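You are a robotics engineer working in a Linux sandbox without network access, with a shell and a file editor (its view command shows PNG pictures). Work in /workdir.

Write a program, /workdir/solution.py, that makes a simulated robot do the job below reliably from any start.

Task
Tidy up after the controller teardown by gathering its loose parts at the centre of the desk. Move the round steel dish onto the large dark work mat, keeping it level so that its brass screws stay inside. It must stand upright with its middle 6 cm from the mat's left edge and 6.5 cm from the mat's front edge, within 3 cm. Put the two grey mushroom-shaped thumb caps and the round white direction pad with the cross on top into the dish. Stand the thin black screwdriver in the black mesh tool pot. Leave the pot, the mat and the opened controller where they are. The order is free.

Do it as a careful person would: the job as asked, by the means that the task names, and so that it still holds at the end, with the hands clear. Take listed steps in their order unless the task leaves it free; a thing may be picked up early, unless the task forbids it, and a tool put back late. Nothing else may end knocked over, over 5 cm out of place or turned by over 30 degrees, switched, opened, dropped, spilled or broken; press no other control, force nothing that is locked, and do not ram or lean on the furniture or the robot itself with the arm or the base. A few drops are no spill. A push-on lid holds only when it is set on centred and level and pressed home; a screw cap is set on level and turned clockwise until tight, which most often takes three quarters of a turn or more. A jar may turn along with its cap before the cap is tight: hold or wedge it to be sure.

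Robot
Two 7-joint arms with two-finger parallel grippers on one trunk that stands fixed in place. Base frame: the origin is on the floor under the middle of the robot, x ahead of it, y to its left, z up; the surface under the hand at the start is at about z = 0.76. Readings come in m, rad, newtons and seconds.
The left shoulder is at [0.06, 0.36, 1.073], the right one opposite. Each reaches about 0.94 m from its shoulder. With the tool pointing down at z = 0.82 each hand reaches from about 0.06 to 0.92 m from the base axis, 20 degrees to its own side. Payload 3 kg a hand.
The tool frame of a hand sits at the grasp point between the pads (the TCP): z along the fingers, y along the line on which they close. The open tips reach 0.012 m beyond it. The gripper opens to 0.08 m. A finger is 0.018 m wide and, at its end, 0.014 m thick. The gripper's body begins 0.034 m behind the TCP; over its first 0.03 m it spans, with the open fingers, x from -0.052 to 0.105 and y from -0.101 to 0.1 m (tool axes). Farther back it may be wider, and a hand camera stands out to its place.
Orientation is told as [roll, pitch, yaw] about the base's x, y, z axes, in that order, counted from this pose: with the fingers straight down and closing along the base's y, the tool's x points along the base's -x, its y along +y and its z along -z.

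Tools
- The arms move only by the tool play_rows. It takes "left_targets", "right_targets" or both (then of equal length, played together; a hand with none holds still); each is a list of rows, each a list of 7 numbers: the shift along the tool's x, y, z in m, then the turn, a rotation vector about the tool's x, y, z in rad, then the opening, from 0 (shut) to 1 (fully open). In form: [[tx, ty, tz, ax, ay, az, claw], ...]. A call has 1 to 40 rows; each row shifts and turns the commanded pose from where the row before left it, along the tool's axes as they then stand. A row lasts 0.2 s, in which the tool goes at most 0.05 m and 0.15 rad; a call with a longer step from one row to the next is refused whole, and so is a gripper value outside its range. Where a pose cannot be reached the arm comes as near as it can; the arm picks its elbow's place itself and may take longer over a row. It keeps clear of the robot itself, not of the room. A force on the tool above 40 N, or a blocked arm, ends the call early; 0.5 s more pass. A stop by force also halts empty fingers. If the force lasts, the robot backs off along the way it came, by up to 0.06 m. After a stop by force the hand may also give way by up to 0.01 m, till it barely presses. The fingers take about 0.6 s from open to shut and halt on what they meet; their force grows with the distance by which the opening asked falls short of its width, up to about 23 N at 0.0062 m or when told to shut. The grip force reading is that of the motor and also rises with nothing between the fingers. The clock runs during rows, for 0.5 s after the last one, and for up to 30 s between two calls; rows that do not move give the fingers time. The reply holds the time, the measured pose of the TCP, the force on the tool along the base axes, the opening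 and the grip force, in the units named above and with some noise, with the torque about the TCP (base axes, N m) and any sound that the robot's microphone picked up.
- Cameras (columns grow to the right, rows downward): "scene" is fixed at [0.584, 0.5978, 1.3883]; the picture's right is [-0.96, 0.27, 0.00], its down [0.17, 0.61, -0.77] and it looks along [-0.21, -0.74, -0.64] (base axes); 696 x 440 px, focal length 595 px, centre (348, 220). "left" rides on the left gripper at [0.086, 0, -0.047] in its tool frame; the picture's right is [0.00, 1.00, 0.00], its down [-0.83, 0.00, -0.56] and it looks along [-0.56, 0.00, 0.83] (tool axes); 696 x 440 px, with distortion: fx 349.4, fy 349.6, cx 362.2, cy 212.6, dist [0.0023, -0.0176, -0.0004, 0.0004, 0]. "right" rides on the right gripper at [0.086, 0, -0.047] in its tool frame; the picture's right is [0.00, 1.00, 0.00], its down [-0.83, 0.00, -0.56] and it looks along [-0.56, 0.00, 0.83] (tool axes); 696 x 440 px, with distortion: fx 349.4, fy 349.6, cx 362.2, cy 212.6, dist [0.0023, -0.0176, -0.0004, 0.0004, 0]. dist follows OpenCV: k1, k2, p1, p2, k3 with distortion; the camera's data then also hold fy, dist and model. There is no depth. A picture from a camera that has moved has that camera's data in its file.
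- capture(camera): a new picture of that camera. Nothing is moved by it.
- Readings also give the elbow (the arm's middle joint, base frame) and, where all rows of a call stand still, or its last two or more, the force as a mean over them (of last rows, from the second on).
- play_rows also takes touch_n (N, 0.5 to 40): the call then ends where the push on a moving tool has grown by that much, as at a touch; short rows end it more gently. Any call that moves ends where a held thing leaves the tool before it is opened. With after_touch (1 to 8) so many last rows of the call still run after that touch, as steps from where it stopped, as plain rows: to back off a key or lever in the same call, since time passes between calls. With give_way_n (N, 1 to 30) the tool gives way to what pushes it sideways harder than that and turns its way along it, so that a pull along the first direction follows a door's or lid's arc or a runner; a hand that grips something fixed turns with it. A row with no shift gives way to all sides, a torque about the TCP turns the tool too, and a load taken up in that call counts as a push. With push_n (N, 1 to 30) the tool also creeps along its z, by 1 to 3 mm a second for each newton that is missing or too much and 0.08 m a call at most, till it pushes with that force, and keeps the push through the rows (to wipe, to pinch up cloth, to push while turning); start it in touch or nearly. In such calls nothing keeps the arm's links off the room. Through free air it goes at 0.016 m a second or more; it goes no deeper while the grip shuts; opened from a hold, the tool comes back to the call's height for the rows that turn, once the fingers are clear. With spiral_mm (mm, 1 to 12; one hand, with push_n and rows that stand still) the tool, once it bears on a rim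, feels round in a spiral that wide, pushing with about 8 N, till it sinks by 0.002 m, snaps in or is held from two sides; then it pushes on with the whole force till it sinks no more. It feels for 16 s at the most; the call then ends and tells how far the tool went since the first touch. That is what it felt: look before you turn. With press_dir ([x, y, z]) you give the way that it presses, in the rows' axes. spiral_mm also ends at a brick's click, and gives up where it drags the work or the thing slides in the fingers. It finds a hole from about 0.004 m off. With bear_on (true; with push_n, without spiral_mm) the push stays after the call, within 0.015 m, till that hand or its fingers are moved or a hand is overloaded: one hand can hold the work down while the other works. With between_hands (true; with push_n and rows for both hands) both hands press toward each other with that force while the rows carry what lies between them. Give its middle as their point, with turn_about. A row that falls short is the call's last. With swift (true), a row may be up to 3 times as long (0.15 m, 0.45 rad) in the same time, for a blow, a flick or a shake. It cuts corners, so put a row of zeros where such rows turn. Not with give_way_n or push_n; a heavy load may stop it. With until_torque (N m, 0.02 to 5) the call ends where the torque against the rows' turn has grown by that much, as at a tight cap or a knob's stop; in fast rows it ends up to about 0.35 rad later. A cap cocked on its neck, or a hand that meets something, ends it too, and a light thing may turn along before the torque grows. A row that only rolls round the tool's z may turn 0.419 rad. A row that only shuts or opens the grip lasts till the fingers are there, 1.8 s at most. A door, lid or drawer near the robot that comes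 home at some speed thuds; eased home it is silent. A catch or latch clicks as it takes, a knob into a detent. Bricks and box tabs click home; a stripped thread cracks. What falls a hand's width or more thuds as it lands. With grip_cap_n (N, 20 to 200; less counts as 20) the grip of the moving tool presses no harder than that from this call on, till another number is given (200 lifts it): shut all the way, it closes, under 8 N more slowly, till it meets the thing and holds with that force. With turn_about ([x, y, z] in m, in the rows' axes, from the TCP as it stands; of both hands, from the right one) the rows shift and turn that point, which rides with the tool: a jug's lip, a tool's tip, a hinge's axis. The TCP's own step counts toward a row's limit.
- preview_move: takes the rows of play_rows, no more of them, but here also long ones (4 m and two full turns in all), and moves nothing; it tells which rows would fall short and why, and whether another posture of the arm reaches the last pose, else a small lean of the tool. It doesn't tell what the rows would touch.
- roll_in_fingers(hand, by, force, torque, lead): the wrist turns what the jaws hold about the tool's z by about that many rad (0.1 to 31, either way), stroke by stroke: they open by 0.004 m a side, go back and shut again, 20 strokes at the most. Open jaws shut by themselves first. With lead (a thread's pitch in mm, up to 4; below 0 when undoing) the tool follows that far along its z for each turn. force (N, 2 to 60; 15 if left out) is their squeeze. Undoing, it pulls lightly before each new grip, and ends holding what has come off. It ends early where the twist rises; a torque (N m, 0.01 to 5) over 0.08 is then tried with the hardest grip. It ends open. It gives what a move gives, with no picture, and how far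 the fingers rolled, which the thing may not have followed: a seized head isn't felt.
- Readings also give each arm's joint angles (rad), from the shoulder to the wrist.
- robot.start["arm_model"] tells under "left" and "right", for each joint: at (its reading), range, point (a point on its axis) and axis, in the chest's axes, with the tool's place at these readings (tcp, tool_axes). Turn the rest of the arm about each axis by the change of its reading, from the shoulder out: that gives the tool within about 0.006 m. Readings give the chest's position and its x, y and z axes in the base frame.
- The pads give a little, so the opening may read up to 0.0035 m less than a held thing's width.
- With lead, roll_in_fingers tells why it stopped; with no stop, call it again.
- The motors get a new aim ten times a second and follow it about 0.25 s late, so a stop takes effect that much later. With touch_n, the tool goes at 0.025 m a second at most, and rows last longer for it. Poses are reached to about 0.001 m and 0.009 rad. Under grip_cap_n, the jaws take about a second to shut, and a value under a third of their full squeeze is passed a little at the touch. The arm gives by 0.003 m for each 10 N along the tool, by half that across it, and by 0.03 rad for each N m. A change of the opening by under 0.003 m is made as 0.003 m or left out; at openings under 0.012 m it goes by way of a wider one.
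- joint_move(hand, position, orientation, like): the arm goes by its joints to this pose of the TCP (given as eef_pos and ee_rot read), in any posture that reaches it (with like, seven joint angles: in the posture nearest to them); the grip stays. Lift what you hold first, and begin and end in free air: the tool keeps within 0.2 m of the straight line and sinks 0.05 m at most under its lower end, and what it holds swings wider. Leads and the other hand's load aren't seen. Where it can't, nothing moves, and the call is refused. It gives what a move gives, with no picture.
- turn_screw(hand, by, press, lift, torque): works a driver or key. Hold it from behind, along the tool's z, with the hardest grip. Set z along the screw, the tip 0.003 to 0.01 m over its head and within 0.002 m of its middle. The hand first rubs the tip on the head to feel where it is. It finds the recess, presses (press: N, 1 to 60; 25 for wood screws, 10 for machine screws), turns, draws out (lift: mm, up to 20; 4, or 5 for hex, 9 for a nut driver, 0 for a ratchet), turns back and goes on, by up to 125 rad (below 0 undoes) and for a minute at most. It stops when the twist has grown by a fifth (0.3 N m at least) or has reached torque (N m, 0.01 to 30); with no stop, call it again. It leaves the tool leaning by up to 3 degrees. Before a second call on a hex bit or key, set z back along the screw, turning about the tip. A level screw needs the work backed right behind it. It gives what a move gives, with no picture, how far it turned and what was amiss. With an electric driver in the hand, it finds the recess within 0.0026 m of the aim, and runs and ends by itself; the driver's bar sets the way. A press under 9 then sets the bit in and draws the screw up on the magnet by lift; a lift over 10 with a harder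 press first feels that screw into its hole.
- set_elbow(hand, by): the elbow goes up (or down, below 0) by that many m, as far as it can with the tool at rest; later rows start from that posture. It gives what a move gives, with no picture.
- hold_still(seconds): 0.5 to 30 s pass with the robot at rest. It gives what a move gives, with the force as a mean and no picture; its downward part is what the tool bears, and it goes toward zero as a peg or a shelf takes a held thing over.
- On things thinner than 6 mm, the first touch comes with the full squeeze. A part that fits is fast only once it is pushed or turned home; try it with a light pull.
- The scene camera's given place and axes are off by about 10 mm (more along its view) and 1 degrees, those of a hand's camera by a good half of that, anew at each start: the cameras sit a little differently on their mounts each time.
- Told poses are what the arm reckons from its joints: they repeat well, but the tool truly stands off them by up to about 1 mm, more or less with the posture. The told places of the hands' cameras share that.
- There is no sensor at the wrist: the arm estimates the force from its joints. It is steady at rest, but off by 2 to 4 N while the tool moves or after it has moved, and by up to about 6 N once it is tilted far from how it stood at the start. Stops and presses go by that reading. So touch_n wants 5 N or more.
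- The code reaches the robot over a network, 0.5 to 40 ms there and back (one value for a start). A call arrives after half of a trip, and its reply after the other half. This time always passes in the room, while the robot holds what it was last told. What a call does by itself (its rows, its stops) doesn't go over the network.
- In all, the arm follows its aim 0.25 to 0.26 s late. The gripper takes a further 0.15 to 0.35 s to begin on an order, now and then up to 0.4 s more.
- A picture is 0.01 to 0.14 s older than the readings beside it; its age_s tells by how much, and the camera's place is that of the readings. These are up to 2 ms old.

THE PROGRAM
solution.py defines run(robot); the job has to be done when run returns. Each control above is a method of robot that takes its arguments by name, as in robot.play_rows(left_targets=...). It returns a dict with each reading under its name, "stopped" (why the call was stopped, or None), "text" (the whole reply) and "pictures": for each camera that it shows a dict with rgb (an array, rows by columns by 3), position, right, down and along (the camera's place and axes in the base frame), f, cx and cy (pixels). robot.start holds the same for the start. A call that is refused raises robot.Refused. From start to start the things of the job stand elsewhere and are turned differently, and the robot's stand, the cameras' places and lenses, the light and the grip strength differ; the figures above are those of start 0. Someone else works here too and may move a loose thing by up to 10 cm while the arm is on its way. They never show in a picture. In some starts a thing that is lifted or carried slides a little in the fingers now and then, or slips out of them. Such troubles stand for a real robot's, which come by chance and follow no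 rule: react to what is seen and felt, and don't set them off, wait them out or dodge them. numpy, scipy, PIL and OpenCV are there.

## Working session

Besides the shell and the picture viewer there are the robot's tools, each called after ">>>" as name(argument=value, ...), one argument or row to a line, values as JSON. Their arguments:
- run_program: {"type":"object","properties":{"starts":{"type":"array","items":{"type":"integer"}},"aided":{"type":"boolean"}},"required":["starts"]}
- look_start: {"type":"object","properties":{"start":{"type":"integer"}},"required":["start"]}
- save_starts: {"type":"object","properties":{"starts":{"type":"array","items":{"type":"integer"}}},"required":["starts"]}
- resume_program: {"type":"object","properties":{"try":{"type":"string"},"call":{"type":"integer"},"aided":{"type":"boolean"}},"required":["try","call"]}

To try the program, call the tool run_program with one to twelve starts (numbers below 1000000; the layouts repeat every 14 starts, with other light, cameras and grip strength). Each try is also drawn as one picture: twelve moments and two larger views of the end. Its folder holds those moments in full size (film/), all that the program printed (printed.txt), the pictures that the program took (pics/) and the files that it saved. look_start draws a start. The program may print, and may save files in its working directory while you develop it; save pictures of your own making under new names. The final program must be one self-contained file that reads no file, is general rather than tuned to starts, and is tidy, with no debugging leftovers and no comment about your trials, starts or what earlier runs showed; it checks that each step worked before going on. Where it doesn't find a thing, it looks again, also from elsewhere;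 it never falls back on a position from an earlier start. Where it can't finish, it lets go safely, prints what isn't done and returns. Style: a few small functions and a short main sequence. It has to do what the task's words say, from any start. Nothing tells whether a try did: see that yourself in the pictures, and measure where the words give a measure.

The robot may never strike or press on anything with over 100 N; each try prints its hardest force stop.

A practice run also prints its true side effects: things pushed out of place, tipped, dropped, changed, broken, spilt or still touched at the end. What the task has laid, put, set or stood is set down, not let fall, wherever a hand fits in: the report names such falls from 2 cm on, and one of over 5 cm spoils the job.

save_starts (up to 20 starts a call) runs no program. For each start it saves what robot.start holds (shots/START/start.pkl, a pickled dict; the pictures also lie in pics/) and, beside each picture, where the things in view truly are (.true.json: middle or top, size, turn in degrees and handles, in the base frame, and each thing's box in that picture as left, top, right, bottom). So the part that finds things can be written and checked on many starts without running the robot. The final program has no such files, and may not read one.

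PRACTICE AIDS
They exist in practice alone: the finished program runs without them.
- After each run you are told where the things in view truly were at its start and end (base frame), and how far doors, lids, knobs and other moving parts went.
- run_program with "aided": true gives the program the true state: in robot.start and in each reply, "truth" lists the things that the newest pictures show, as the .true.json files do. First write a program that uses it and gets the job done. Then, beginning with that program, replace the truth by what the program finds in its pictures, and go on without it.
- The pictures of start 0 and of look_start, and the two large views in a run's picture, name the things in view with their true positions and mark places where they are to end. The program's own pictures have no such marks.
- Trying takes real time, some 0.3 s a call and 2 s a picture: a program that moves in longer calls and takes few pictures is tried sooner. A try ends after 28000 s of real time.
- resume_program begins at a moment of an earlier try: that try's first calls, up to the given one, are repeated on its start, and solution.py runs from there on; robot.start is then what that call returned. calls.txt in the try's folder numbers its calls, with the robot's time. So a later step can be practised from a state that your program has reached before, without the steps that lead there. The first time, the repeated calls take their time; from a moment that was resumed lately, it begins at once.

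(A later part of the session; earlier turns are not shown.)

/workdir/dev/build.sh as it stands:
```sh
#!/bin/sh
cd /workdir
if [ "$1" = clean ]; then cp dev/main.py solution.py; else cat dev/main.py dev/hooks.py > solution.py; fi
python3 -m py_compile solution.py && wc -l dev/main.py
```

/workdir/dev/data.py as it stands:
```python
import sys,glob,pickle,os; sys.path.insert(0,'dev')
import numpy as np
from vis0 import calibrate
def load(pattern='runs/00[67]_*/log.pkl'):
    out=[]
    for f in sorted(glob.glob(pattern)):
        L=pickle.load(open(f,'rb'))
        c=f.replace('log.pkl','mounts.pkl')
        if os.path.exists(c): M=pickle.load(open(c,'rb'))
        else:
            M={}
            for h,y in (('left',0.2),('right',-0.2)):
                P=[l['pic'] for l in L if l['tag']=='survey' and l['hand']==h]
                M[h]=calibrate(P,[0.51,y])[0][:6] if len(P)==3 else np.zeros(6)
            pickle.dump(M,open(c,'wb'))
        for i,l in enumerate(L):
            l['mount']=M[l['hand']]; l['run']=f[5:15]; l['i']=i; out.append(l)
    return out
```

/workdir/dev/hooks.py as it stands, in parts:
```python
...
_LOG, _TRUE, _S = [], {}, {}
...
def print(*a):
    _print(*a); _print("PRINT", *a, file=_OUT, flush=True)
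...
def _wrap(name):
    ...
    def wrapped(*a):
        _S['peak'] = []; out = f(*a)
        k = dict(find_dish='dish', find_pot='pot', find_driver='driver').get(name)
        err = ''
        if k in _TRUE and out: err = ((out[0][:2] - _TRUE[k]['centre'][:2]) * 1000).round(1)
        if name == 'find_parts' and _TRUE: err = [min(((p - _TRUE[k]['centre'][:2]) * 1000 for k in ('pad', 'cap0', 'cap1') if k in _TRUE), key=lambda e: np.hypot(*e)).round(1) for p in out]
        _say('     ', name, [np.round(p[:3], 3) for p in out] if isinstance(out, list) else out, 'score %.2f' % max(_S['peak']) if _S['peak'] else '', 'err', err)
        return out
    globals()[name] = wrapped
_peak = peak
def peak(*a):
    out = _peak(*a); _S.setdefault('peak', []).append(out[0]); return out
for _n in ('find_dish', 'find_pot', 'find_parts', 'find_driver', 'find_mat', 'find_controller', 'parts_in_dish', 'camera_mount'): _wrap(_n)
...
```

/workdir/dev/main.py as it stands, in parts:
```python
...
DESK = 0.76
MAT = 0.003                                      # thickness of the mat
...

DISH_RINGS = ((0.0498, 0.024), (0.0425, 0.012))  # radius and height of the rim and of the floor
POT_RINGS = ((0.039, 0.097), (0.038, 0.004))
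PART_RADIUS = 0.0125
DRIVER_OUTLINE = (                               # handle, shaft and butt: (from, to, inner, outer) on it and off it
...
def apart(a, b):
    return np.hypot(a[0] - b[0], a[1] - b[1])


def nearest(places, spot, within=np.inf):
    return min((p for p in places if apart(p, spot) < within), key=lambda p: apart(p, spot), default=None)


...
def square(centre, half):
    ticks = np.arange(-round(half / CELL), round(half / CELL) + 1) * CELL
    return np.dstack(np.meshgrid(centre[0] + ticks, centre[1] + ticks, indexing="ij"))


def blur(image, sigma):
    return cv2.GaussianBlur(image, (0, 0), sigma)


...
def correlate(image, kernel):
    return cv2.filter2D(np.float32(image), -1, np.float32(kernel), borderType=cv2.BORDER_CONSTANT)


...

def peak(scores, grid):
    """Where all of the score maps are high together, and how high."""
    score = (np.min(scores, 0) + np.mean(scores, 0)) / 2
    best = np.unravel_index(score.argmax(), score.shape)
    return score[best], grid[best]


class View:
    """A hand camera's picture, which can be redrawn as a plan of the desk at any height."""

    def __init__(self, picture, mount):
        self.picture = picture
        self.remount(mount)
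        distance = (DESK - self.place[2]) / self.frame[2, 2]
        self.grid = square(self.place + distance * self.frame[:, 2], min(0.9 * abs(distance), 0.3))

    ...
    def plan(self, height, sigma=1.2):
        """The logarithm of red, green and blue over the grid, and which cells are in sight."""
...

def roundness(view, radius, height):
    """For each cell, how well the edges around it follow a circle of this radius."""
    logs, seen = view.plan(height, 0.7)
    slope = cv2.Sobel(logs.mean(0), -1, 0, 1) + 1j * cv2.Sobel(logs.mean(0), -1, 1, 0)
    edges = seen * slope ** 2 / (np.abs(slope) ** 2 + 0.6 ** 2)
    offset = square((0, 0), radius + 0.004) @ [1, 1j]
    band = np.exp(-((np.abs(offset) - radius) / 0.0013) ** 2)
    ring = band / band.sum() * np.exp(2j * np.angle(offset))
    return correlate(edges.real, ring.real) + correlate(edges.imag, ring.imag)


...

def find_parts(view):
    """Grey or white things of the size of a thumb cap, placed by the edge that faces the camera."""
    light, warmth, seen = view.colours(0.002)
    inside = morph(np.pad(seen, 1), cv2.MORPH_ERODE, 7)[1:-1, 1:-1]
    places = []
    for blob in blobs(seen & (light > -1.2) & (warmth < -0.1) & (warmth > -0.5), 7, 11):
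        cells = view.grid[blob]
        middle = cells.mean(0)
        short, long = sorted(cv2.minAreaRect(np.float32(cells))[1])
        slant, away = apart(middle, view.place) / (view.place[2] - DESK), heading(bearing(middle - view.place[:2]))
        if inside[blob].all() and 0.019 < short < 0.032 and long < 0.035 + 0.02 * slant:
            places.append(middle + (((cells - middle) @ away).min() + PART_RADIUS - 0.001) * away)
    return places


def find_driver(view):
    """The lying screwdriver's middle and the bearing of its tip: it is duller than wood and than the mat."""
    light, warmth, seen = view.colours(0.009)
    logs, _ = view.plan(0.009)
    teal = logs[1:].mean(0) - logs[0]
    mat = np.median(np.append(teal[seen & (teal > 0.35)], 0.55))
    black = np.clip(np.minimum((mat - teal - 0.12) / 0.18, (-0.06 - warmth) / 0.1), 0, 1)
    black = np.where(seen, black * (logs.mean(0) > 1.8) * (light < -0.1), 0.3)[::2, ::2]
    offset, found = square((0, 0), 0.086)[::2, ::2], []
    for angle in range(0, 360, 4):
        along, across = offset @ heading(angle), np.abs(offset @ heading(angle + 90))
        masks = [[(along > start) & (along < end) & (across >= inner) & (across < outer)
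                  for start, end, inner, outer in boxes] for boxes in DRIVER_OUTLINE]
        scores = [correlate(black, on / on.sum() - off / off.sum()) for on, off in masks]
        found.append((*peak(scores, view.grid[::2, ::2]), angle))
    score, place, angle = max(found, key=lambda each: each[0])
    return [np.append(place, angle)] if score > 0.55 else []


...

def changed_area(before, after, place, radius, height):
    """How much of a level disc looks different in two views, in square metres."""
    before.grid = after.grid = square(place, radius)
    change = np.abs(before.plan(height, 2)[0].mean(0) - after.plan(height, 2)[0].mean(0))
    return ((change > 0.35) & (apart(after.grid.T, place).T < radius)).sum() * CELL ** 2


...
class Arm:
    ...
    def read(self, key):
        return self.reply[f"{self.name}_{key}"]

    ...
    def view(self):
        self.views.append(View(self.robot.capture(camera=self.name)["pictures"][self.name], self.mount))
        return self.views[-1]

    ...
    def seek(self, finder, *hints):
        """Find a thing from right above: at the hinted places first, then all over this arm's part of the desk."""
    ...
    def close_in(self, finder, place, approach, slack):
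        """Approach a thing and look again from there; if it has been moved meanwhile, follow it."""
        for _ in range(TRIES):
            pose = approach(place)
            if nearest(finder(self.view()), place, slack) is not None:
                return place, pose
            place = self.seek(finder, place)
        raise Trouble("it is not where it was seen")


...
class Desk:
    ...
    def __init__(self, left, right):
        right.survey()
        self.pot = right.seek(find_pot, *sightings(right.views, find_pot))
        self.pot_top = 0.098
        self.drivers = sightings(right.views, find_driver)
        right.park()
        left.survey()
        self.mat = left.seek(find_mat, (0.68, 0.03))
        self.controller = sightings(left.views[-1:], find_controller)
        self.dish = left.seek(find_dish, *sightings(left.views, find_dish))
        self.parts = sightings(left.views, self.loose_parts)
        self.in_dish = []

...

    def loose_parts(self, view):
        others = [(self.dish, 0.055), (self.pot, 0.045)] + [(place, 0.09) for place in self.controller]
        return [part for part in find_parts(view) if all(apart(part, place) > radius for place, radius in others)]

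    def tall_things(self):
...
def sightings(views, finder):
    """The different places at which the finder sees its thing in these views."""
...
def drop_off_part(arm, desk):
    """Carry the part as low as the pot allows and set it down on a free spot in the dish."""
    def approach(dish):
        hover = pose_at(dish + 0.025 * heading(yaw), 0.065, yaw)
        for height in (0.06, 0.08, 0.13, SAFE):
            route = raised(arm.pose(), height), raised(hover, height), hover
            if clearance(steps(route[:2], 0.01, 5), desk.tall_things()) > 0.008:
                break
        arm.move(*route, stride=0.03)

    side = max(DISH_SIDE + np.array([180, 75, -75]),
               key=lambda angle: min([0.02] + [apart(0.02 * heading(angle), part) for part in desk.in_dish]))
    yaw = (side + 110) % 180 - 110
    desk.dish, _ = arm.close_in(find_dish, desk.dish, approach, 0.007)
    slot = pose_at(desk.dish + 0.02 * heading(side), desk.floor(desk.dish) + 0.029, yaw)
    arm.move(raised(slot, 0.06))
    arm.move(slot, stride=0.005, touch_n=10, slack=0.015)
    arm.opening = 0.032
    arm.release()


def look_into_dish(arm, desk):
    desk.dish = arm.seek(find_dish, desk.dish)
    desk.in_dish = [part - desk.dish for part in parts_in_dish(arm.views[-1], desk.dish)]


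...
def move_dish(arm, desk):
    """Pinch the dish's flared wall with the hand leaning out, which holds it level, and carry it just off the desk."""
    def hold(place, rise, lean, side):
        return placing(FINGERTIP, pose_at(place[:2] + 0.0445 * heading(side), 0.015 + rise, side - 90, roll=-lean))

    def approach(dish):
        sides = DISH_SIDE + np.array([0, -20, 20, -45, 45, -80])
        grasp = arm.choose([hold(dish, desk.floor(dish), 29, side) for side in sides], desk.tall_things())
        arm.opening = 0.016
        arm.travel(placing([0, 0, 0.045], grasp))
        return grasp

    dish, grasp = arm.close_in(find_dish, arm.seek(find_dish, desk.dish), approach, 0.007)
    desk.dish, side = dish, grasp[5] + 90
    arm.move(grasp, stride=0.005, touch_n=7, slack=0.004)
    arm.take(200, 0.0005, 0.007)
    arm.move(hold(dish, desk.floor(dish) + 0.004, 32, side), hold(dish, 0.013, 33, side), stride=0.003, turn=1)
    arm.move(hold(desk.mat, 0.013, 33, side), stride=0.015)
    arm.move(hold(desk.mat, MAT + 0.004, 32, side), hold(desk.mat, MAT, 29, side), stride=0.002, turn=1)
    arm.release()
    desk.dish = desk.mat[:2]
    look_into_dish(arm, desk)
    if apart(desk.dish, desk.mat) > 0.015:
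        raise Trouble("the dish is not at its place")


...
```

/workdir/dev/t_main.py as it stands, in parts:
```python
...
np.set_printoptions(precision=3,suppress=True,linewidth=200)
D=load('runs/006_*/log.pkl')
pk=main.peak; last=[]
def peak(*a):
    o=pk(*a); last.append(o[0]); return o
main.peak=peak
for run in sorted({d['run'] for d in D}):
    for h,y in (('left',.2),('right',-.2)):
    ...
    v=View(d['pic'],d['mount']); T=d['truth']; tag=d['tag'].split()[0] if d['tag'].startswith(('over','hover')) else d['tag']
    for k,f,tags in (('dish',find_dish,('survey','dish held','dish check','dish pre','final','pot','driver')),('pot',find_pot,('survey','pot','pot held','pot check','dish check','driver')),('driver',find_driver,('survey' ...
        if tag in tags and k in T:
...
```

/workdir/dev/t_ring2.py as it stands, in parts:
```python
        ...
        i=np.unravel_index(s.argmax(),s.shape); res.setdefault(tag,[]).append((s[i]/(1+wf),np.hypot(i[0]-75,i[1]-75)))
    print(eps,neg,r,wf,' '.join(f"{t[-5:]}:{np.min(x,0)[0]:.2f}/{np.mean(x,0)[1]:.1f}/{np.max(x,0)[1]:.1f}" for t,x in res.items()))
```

```bash
cd /workdir && cat > dev/t_ring3.py <<'E'
import sys,time,itertools; sys.path.insert(0,'dev')
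from data import load
from main import *
D=load('runs/006_*/log.pkl')
def edges(v,h):
    logs,seen=v.plan(h,0.7); slope = cv2.Sobel(logs.mean(0), -1, 0, 1) + 1j * cv2.Sobel(logs.mean(0), -1, 1, 0)
    return seen*slope**2/(np.abs(slope)**2+0.6**2)
def rnd(e,radius,neg,w=0.0013):
    offset = square((0, 0), radius + 0.008) @ [1, 1j]
    band=lambda r: np.exp(-((np.abs(offset) - r) / w) ** 2)
    k = (band(radius)-neg*band(radius+0.0035)) * np.exp(2j * np.angle(offset)) / band(radius).sum()
    return correlate(e.real,k.real)+correlate(e.imag,k.imag)
S=[]
for d in D:
    if d['tag'] in ('dish check','final','dish pre','placed','dish held','survey'):
        v=View(d['pic'],d['mount']); c=np.array(d['truth']['dish']['centre']); v.grid=square(c,0.075)
        if v.plan(0.024)[1][35:-35,35:-35].mean()>0.8: S.append((d['tag'],[(edges(v,0.024+f),edges(v,0.012+f)) for f in (0,0.003)]))
for neg,neg2,r,r2,wf in itertools.product((0.3,0.6),(0,0.6),(0.0498,0.0503),(0.042,0.043),(0.3,0.6)):
    res={}
    for tag,es in S:
        s=np.max([rnd(a,r,neg)+wf*rnd(b,r2,neg2) for a,b in es],0)
        i=np.unravel_index(s.argmax(),s.shape); res.setdefault(tag,[]).append((s[i]/(1+wf),np.hypot(i[0]-75,i[1]-75)))
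    print(neg,neg2,r,r2,wf,' '.join(f"{t[-5:]}:{np.min(x,0)[0]:.2f}/{np.mean(x,0)[1]:.1f}/{np.max(x,0)[1]:.1f}" for t,x in res.items()))
E
python3 dev/t_ring3.py
```

```text
0.3 0 0.0498 0.042 0.3 urvey:0.48/1.3/3.0  held:0.42/1.2/4.1 laced:0.33/1.1/2.2 check:0.52/0.4/1.0 h pre:0.46/1.5/3.2 final:0.59/1.6/3.2
0.3 0 0.0498 0.042 0.6 urvey:0.47/1.6/4.1  held:0.43/1.3/4.1 laced:0.34/0.9/2.0 check:0.51/0.5/1.4 h pre:0.47/1.7/3.6 final:0.59/1.8/3.2
0.3 0 0.0498 0.043 0.3 urvey:0.49/1.5/2.8  held:0.40/1.3/4.1 laced:0.33/1.1/2.2 check:0.52/0.6/1.0 h pre:0.44/1.5/3.2 final:0.59/1.5/2.2
0.3 0 0.0498 0.043 0.6 urvey:0.48/1.5/3.0  held:0.42/1.6/4.1 laced:0.35/1.2/2.0 check:0.51/0.9/1.0 h pre:0.44/1.3/3.2 final:0.58/1.7/3.0
0.3 0 0.0503 0.042 0.3 urvey:0.45/1.8/4.1  held:0.38/0.9/1.4 laced:0.31/1.1/2.0 check:0.48/0.4/1.0 h pre:0.45/1.5/3.2 final:0.64/1.4/2.2
0.3 0 0.0503 0.042 0.6 urvey:0.45/2.3/5.8  held:0.40/1.4/3.0 laced:0.32/1.2/3.0 check:0.49/0.5/1.4 h pre:0.46/1.5/3.2 final:0.59/1.4/2.0
0.3 0 0.0503 0.043 0.3 urvey:0.45/1.7/4.0  held:0.36/1.1/2.2 laced:0.31/1.3/2.2 check:0.48/0.6/1.4 h pre:0.45/1.5/3.2 final:0.66/1.5/2.2
0.3 0 0.0503 0.043 0.6 urvey:0.46/2.4/5.8  held:0.38/1.8/4.1 laced:0.33/1.4/2.2 check:0.47/1.0/3.2 h pre:0.45/1.5/3.2 final:0.62/1.5/2.2
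0.3 0.6 0.0498 0.042 0.3 urvey:0.40/1.4/3.0  held:0.36/1.2/4.1 laced:0.27/1.1/2.2 check:0.42/0.4/1.0 h pre:0.40/1.7/3.6 final:0.53/1.7/3.2
0.3 0.6 0.0498 0.042 0.6 urvey:0.36/2.2/5.7  held:0.34/1.3/4.1 laced:0.25/1.1/2.2 check:0.34/0.7/3.2 h pre:0.38/1.7/3.6 final:0.49/2.0/3.2
0.3 0.6 0.0498 0.043 0.3 urvey:0.40/1.6/4.2  held:0.36/1.3/4.1 laced:0.28/1.0/2.2 check:0.41/0.8/1.0 h pre:0.39/1.5/3.2 final:0.51/1.5/2.2
0.3 0.6 0.0498 0.043 0.6 urvey:0.38/2.4/5.0  held:0.33/2.1/4.1 laced:0.27/1.3/2.2 check:0.34/1.2/2.2 h pre:0.37/1.7/3.6 final:0.44/1.9/2.8
0.3 0.6 0.0503 0.042 0.3 urvey:0.37/1.9/4.2  held:0.33/1.0/1.4 laced:0.24/1.2/2.0 check:0.38/0.4/1.0 h pre:0.39/1.5/3.2 final:0.56/1.5/2.2
0.3 0.6 0.0503 0.042 0.6 urvey:0.35/2.3/5.8  held:0.31/1.6/4.1 laced:0.23/1.6/3.0 check:0.33/1.3/3.6 h pre:0.37/1.7/3.6 final:0.48/1.7/3.2
0.3 0.6 0.0503 0.043 0.3 urvey:0.38/2.5/5.8  held:0.31/1.0/2.2 laced:0.26/1.4/2.2 check:0.38/1.0/2.2 h pre:0.41/1.5/3.2 final:0.58/1.5/2.2
0.3 0.6 0.0503 0.043 0.6 urvey:0.37/2.8/5.8  held:0.29/2.0/4.1 laced:0.25/1.4/2.2 check:0.34/2.3/5.7 h pre:0.38/1.5/3.2 final:0.50/1.5/2.2
0.6 0 0.0498 0.042 0.3 urvey:0.42/1.1/1.4  held:0.38/1.3/4.1 laced:0.31/1.1/2.2 check:0.48/0.4/1.0 h pre:0.41/1.5/3.2 final:0.46/1.5/2.2
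0.6 0 0.0498 0.042 0.6 urvey:0.44/1.6/4.1  held:0.41/1.5/4.1 laced:0.32/0.9/2.0 check:0.47/0.5/1.4 h pre:0.43/1.7/3.6 final:0.48/1.8/3.2
0.6 0 0.0498 0.043 0.3 urvey:0.43/1.4/2.2  held:0.38/1.3/4.1 laced:0.31/1.1/2.2 check:0.48/0.8/1.0 h pre:0.40/1.5/3.2 final:0.47/1.5/2.2
0.6 0 0.0498 0.043 0.6 urvey:0.44/1.5/3.2  held:0.39/2.0/4.1 laced:0.33/1.2/2.0 check:0.47/1.0/1.4 h pre:0.40/1.5/3.2 final:0.47/1.5/2.2
0.6 0 0.0503 0.042 0.3 urvey:0.41/1.7/4.1  held:0.35/0.9/1.4 laced:0.28/1.3/2.2 check:0.44/0.5/1.0 h pre:0.41/1.5/3.2 final:0.55/1.5/2.2
0.6 0 0.0503 0.042 0.6 urvey:0.41/1.8/4.1  held:0.37/1.5/3.0 laced:0.31/1.2/2.0 check:0.46/0.5/1.4 h pre:0.42/1.5/3.2 final:0.52/1.4/2.0
0.6 0 0.0503 0.043 0.3 urvey:0.41/1.4/2.2  held:0.34/1.1/2.2 laced:0.29/1.3/2.2 check:0.44/0.6/1.4 h pre:0.41/1.5/3.2 final:0.57/1.5/2.2
0.6 0 0.0503 0.043 0.6 urvey:0.42/1.8/4.1  held:0.36/2.5/5.8 laced:0.31/1.3/2.2 check:0.44/0.7/1.4 h pre:0.41/1.5/3.2 final:0.55/1.5/2.2
0.6 0.6 0.0498 0.042 0.3 urvey:0.34/1.3/3.0  held:0.33/1.3/4.1 laced:0.25/1.0/2.2 check:0.38/0.4/1.0 h pre:0.35/1.7/3.6 final:0.39/1.7/3.2
0.6 0.6 0.0498 0.042 0.6 urvey:0.30/1.7/4.1  held:0.32/1.4/4.1 laced:0.23/1.2/2.2 check:0.30/0.5/1.4 h pre:0.34/1.7/3.6 final:0.37/2.0/3.2
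0.6 0.6 0.0498 0.043 0.3 urvey:0.34/1.2/2.2  held:0.32/1.3/4.1 laced:0.26/1.1/2.2 check:0.37/0.9/1.0 h pre:0.35/1.3/2.2 final:0.40/1.5/2.2
0.6 0.6 0.0498 0.043 0.6 urvey:0.31/1.7/4.1  held:0.30/2.0/4.1 laced:0.25/1.3/2.0 check:0.31/1.3/3.0 h pre:0.33/1.3/2.2 final:0.35/1.7/2.2
0.6 0.6 0.0503 0.042 0.3 urvey:0.33/1.9/4.1  held:0.30/1.3/4.1 laced:0.22/1.0/2.0 check:0.34/0.5/1.0 h pre:0.35/1.5/3.2 final:0.47/1.5/2.2
0.6 0.6 0.0503 0.042 0.6 urvey:0.29/2.1/5.0  held:0.28/1.5/4.1 laced:0.22/1.4/2.2 check:0.29/0.8/1.4 h pre:0.33/1.5/3.2 final:0.39/1.5/2.0
0.6 0.6 0.0503 0.043 0.3 urvey:0.33/1.9/4.1  held:0.28/1.8/7.1 laced:0.24/1.4/2.2 check:0.33/1.0/2.2 h pre:0.36/1.5/3.2 final:0.49/1.5/2.2
0.6 0.6 0.0503 0.043 0.6 urvey:0.31/2.5/5.0  held:0.27/2.7/5.8 laced:0.24/1.4/2.2 check:0.29/2.0/3.2 h pre:0.34/1.5/3.2 final:0.43/1.5/2.2
```

```bash
cd /workdir && python3 - <<'E'
s=open('dev/main.py').read()
def rep(a,b,n=1):
    global s
    assert s.count(a)>=1,a
    s=s.replace(a,b)
rep('''DISH_RINGS = ((0.0498, 0.024), (0.0425, 0.012))  # radius and height of the rim and of the floor
POT_RINGS = ((0.039, 0.097), (0.038, 0.004))
''','''DISH_RINGS = {0.024: ((0.05, 0.8), (0.0535, -0.45)), 0.012: ((0.042, 0.25),)}  # height: (radius, weight)
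POT_RINGS = {0.097: ((0.039, 0.55), (0.044, -0.3)), 0.004: ((0.038, 0.45),)}
''')
a=s.index('def peak('); b=s.index('class View')
s=s[:a]+'''def peaks(score, grid, least):
    """The summits of a score map that reach this much, highest first."""
    summits = (score > least) & (score == cv2.dilate(score, np.ones((41, 41))))
    return list(grid[summits][np.argsort(-score[summits])])


'''+s[b:]
a=s.index('def roundness('); b=s.index('def find_parts')
s=s[:a]+'''def roundness(view, rings, floor=0):
    """For each cell, how well the edges around it follow these rings."""
    offset, score = square((0, 0), 0.058) @ [1, 1j], 0
    for height, circles in rings.items():
        logs, seen = view.plan(floor + height, 0.7)
        slope = cv2.Sobel(logs.mean(0), -1, 0, 1) + 1j * cv2.Sobel(logs.mean(0), -1, 1, 0)
        edges = seen * slope ** 2 / (np.abs(slope) ** 2 + 0.6 ** 2)
        bands = [(np.exp(-((np.abs(offset) - radius) / 0.0013) ** 2), weight) for radius, weight in circles]
        kernel = sum(weight * band / band.sum() for band, weight in bands) * np.exp(2j * np.angle(offset))
        score = score + correlate(edges.real, kernel.real) + correlate(edges.imag, kernel.imag)
    return score


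def find_dish(view, strictness=1):
    score = np.maximum(roundness(view, DISH_RINGS), roundness(view, DISH_RINGS, MAT))
    return peaks(score, view.grid, 0.3 * strictness)


def find_pot(view, strictness=1):
    return peaks(roundness(view, POT_RINGS), view.grid, 0.38 * strictness)


'''+s[b:]
rep('def find_parts(view):','def find_parts(view, strictness=1):')
rep("0.019 < short < 0.032 and long < 0.035 + 0.02 * slant","0.019 * strictness < short < 0.032 and long < 0.035 + 0.02 * slant")
rep('def find_driver(view):','def find_driver(view, strictness=1):')
rep('''        found.append((*peak(scores, view.grid[::2, ::2]), angle))
    score, place, angle = max(found, key=lambda each: each[0])
    return [np.append(place, angle)] if score > 0.55 else []
''','''        found.append((np.min(scores, 0) + np.mean(scores, 0)) / 2)
    turned = np.dstack([view.grid[::2, ::2], 4 * np.argmax(found, 0)])
    return peaks(np.max(found, 0), turned, 0.55 * strictness)
''')
a=s.index('    places = []\n    for _ in range(3):\n        free'); b=s.index('def changed_area')
s=s[:a]+'''    return peaks(np.float32(blur(bumps, 4) * (apart(view.grid.T, dish).T < 0.033)), view.grid, 0.2)


'''+s[b:]
rep("cv2.dilate(score, np.ones((41, 41)))","cv2.dilate(score, np.ones((25, 25)))")
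rep("finder(self.view()), place, slack)","finder(self.view(), 0.6), place, slack)")
rep('''        self.dish = left.seek(find_dish, *sightings(left.views, find_dish))''','''        self.dish = left.seek(self.dishes, *sightings(left.views, self.dishes))''')
rep('''    def loose_parts(self, view):
        others = [(self.dish, 0.055), (self.pot, 0.045)] + [(place, 0.09) for place in self.controller]
        return [part for part in find_parts(view) if all(apart(part, place) > radius for place, radius in others)]
''','''    def through_pot(self, view, place):
        ray = np.linspace(place, place + (view.place[:2] - place) * self.pot_top / (view.place[2] - DESK), 10)
        return nearest(ray, self.pot, 0.04) is not None

    def dishes(self, view, strictness=1):
        return [dish for dish in find_dish(view, strictness) if not self.through_pot(view, dish)]

    def loose_parts(self, view, strictness=1):
        return [part for part in find_parts(view, strictness) if not self.through_pot(view, part)
                and apart(part, self.dish) > 0.055 and nearest(self.controller, part, 0.09) is None]
''')
rep("arm.close_in(find_dish, desk.dish, approach","arm.close_in(desk.dishes, desk.dish, approach")
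rep("arm.seek(find_dish, desk.dish)","arm.seek(desk.dishes, desk.dish)")
rep("arm.close_in(find_dish, arm","arm.close_in(desk.dishes, arm")
open('dev/main.py','w').write(s)
h=open('dev/hooks.py').read()
h=h.replace('''_peak = peak
def peak(*a):
    out = _peak(*a); _S.setdefault('peak', []).append(out[0]); return out''','''_peaks = peaks
def peaks(score, grid, least):
    _S['peak'] = np.sort(score[(score > 0.05) & (score == cv2.dilate(score, np.ones((25, 25))))])[::-1][:4].round(2); return _peaks(score, grid, least)''')
h=h.replace("'score %.2f' % max(_S['peak']) if _S['peak'] else ''","'score', _S['peak']")
open('dev/hooks.py','w').write(h)
t=open('dev/t_main.py').read()
t=t.replace('''pk=main.peak; last=[]
def peak(*a):
    o=pk(*a); last.append(o[0]); return o
main.peak=peak''','''pk=main.peaks; last=[]
def peaks(s,g,l):
    last.append(s.max()); return pk(s,g,l)
main.peaks=peaks''').replace("for run in sorted","for run in [] and sorted")
open('dev/t_main.py','w').write(t)
E
dev/build.sh; python3 dev/t_main.py | tail -n +5
```

```text
640 dev/main.py
('cap', 'hover', True) 8 [0.    0.563] [0.    2.308]
('cap', 'over', True) 8 [0.    0.535] [0.    2.024]
('dish', 'dish check', True) 12 [0.495 0.031] [0.63 1.33]
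('dish', 'dish held', False) 4 [ 0.208 99.   ] [ 0.248 99.   ]
('dish', 'dish held', True) 8 [0.404 0.4  ] [0.513 3.458]
('dish', 'dish pre', True) 4 [0.44  0.434] [0.474 2.965]
('dish', 'driver', False) 4 [ 0.166 99.   ] [ 0.185 99.   ]
('dish', 'final', True) 4 [0.552 1.606] [0.692 2.177]
('dish', 'pot', False) 4 [  0.301 354.6  ] [  0.335 834.783]
('dish', 'survey', False) 14 [ 0.145 99.   ] [  0.698 881.646]
('dish', 'survey', True) 10 [0.316 0.592] [0.625 3.583]
('driver', 'driver', True) 4 [0.886 0.335] [0.915 3.376]
('driver', 'driver hover', False) 1 [ 0.534 99.   ] [ 0.534 99.   ]
('driver', 'driver hover', True) 3 [0.724 2.184] [ 0.772 10.127]
('driver', 'mat', False) 4 [ 0.322 99.   ] [ 0.411 99.   ]
('driver', 'pot check', False) 4 [ 0.303 99.   ] [ 0.414 99.   ]
('driver', 'survey', False) 20 [ 0.214 99.   ] [ 0.478 99.   ]
('driver', 'survey', True) 4 [0.61  1.378] [ 0.853 14.923]
('pad', 'hover', True) 4 [0.    1.665] [0.    2.861]
('pad', 'over', True) 4 [0.    1.784] [0.    2.475]
('pot', 'dish check', False) 12 [ 0.243 99.   ] [ 0.268 99.   ]
('pot', 'driver', False) 4 [ 0.131 99.   ] [ 0.153 99.   ]
('pot', 'pot', True) 4 [0.572 0.921] [0.662 3.544]
('pot', 'pot check', True) 4 [0.508 0.833] [0.601 2.592]
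('pot', 'pot held', True) 4 [0.46  1.751] [0.516 4.774]
('pot', 'survey', False) 14 [ 0.134 99.   ] [ 0.298 99.   ]
('pot', 'survey', True) 10 [0.451 0.487] [0.722 5.367]
```

>>> run_program(
  starts=[0],
  aided=true,
)

```text
start 0: the program ran to its end; ended at 202 s after 180 calls; force stops 0; side effects: none; picture: runs/008_start0/film.png
truly, at the start (base frame, m): screw dish middle [0.541, -0.027, 0.772], turned -68.0 degrees; black work mat top [0.693, -0.01, 0.763], turned -90.0 degrees; black precision screwdriver middle [0.697, -0.187, 0.769], turned 161.0 degrees; tool pot middle [0.552, -0.385, 0.809], turned 171.0 degrees; white direction pad middle [0.476, 0.188, 0.764], turned 113.0 degrees; used thumb cap middle [0.429, 0.116, 0.77], turned 39.0 degrees; used thumb cap middle [0.453, -0.134, 0.77], turned 62.0 degrees; red battery lead middle [0.764, -0.138, 0.794]; grey-faced rumble motor middle [0.739, -0.132, 0.772], turned -86.0 degrees; repair card middle [0.66, 0.33, 0.76], turned -86.0 degrees; foam swab middle [0.712, -0.325, 0.763], turned -8.0 degrees; pouch battery middle [0.747, -0.105, 0.773], turned -62.0 degrees; right trigger middle [0.813, -0.177, 0.8], turned to -0.0 degrees (shut 0.0, open 18.0); green thumbstick board middle [0.69, -0.445, 0.772], turned -85.0 degrees; opened game controller middle [0.791, -0.122, 0.792], turned -107.0 degrees; silicone heat mat middle [0.688, -0.438, 0.761], turned -88.0 degrees
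truly, at the end (base frame, m): screw dish middle [0.694, -0.012, 0.775], turned -73.0 degrees; black work mat top [0.693, -0.01, 0.763], turned -90.0 degrees; black precision screwdriver middle [0.551, -0.41, 0.829], turned 120.0 degrees; tool pot middle [0.552, -0.386, 0.809], turned 172.0 degrees; white direction pad middle [0.671, -0.005, 0.782], turned 117.0 degrees; used thumb cap middle [0.7, -0.025, 0.787], turned -9.0 degrees; used thumb cap middle [0.453, -0.134, 0.77], turned 62.0 degrees; repair card middle [0.66, 0.33, 0.76], turned -86.0 degrees; green thumbstick board middle [0.69, -0.445, 0.772], turned -85.0 degrees
truly, parts that move: right trigger turns from 0 (shut) to 18 (open) degrees: -0 at the start, -0 to -0 on the way, -0 at the end; inner thumbstick turns from 0 (shut) to 22 (open) degrees: 0 at the start, 0 to 0 on the way, 0 at the end; soldering temperature dial turns from 0 (shut) to 250 (open) degrees: 130 at the start, 130 to 130 on the way, 130 at the end; soldering station switch slides from 0 (shut) to 10 (open) mm: 0 at the start, 0 to 0 on the way, 0 at the end; parts scale tare button slides from 0 (shut) to 2 (open) mm: -0 at the start, -0 to -0 on the way, -0 at the end; left trigger turns from 0 (shut) to 18 (open) degrees: -0 at the start, -0 to -0 on the way, -0 at the end; charge key slides from 0 (shut) to 2 (open) mm: -0 at the start, -0 to -0 on the way, -0 at the end; store key slides from 0 (shut) to 2 (open) mm: -0 at the start, -0 to -0 on the way, -0 at the end
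in dish 0 4
in dish 4 4
putting a part in the dish: the left hand has no way to get at it
putting a part in the dish: the left hand has no way to get at it
putting a part in the dish: the left hand has no way to get at it
putting a part in the dish: the left hand has no way to get at it
Not done: putting a part in the dish
changed 0.00046699999999999997
```

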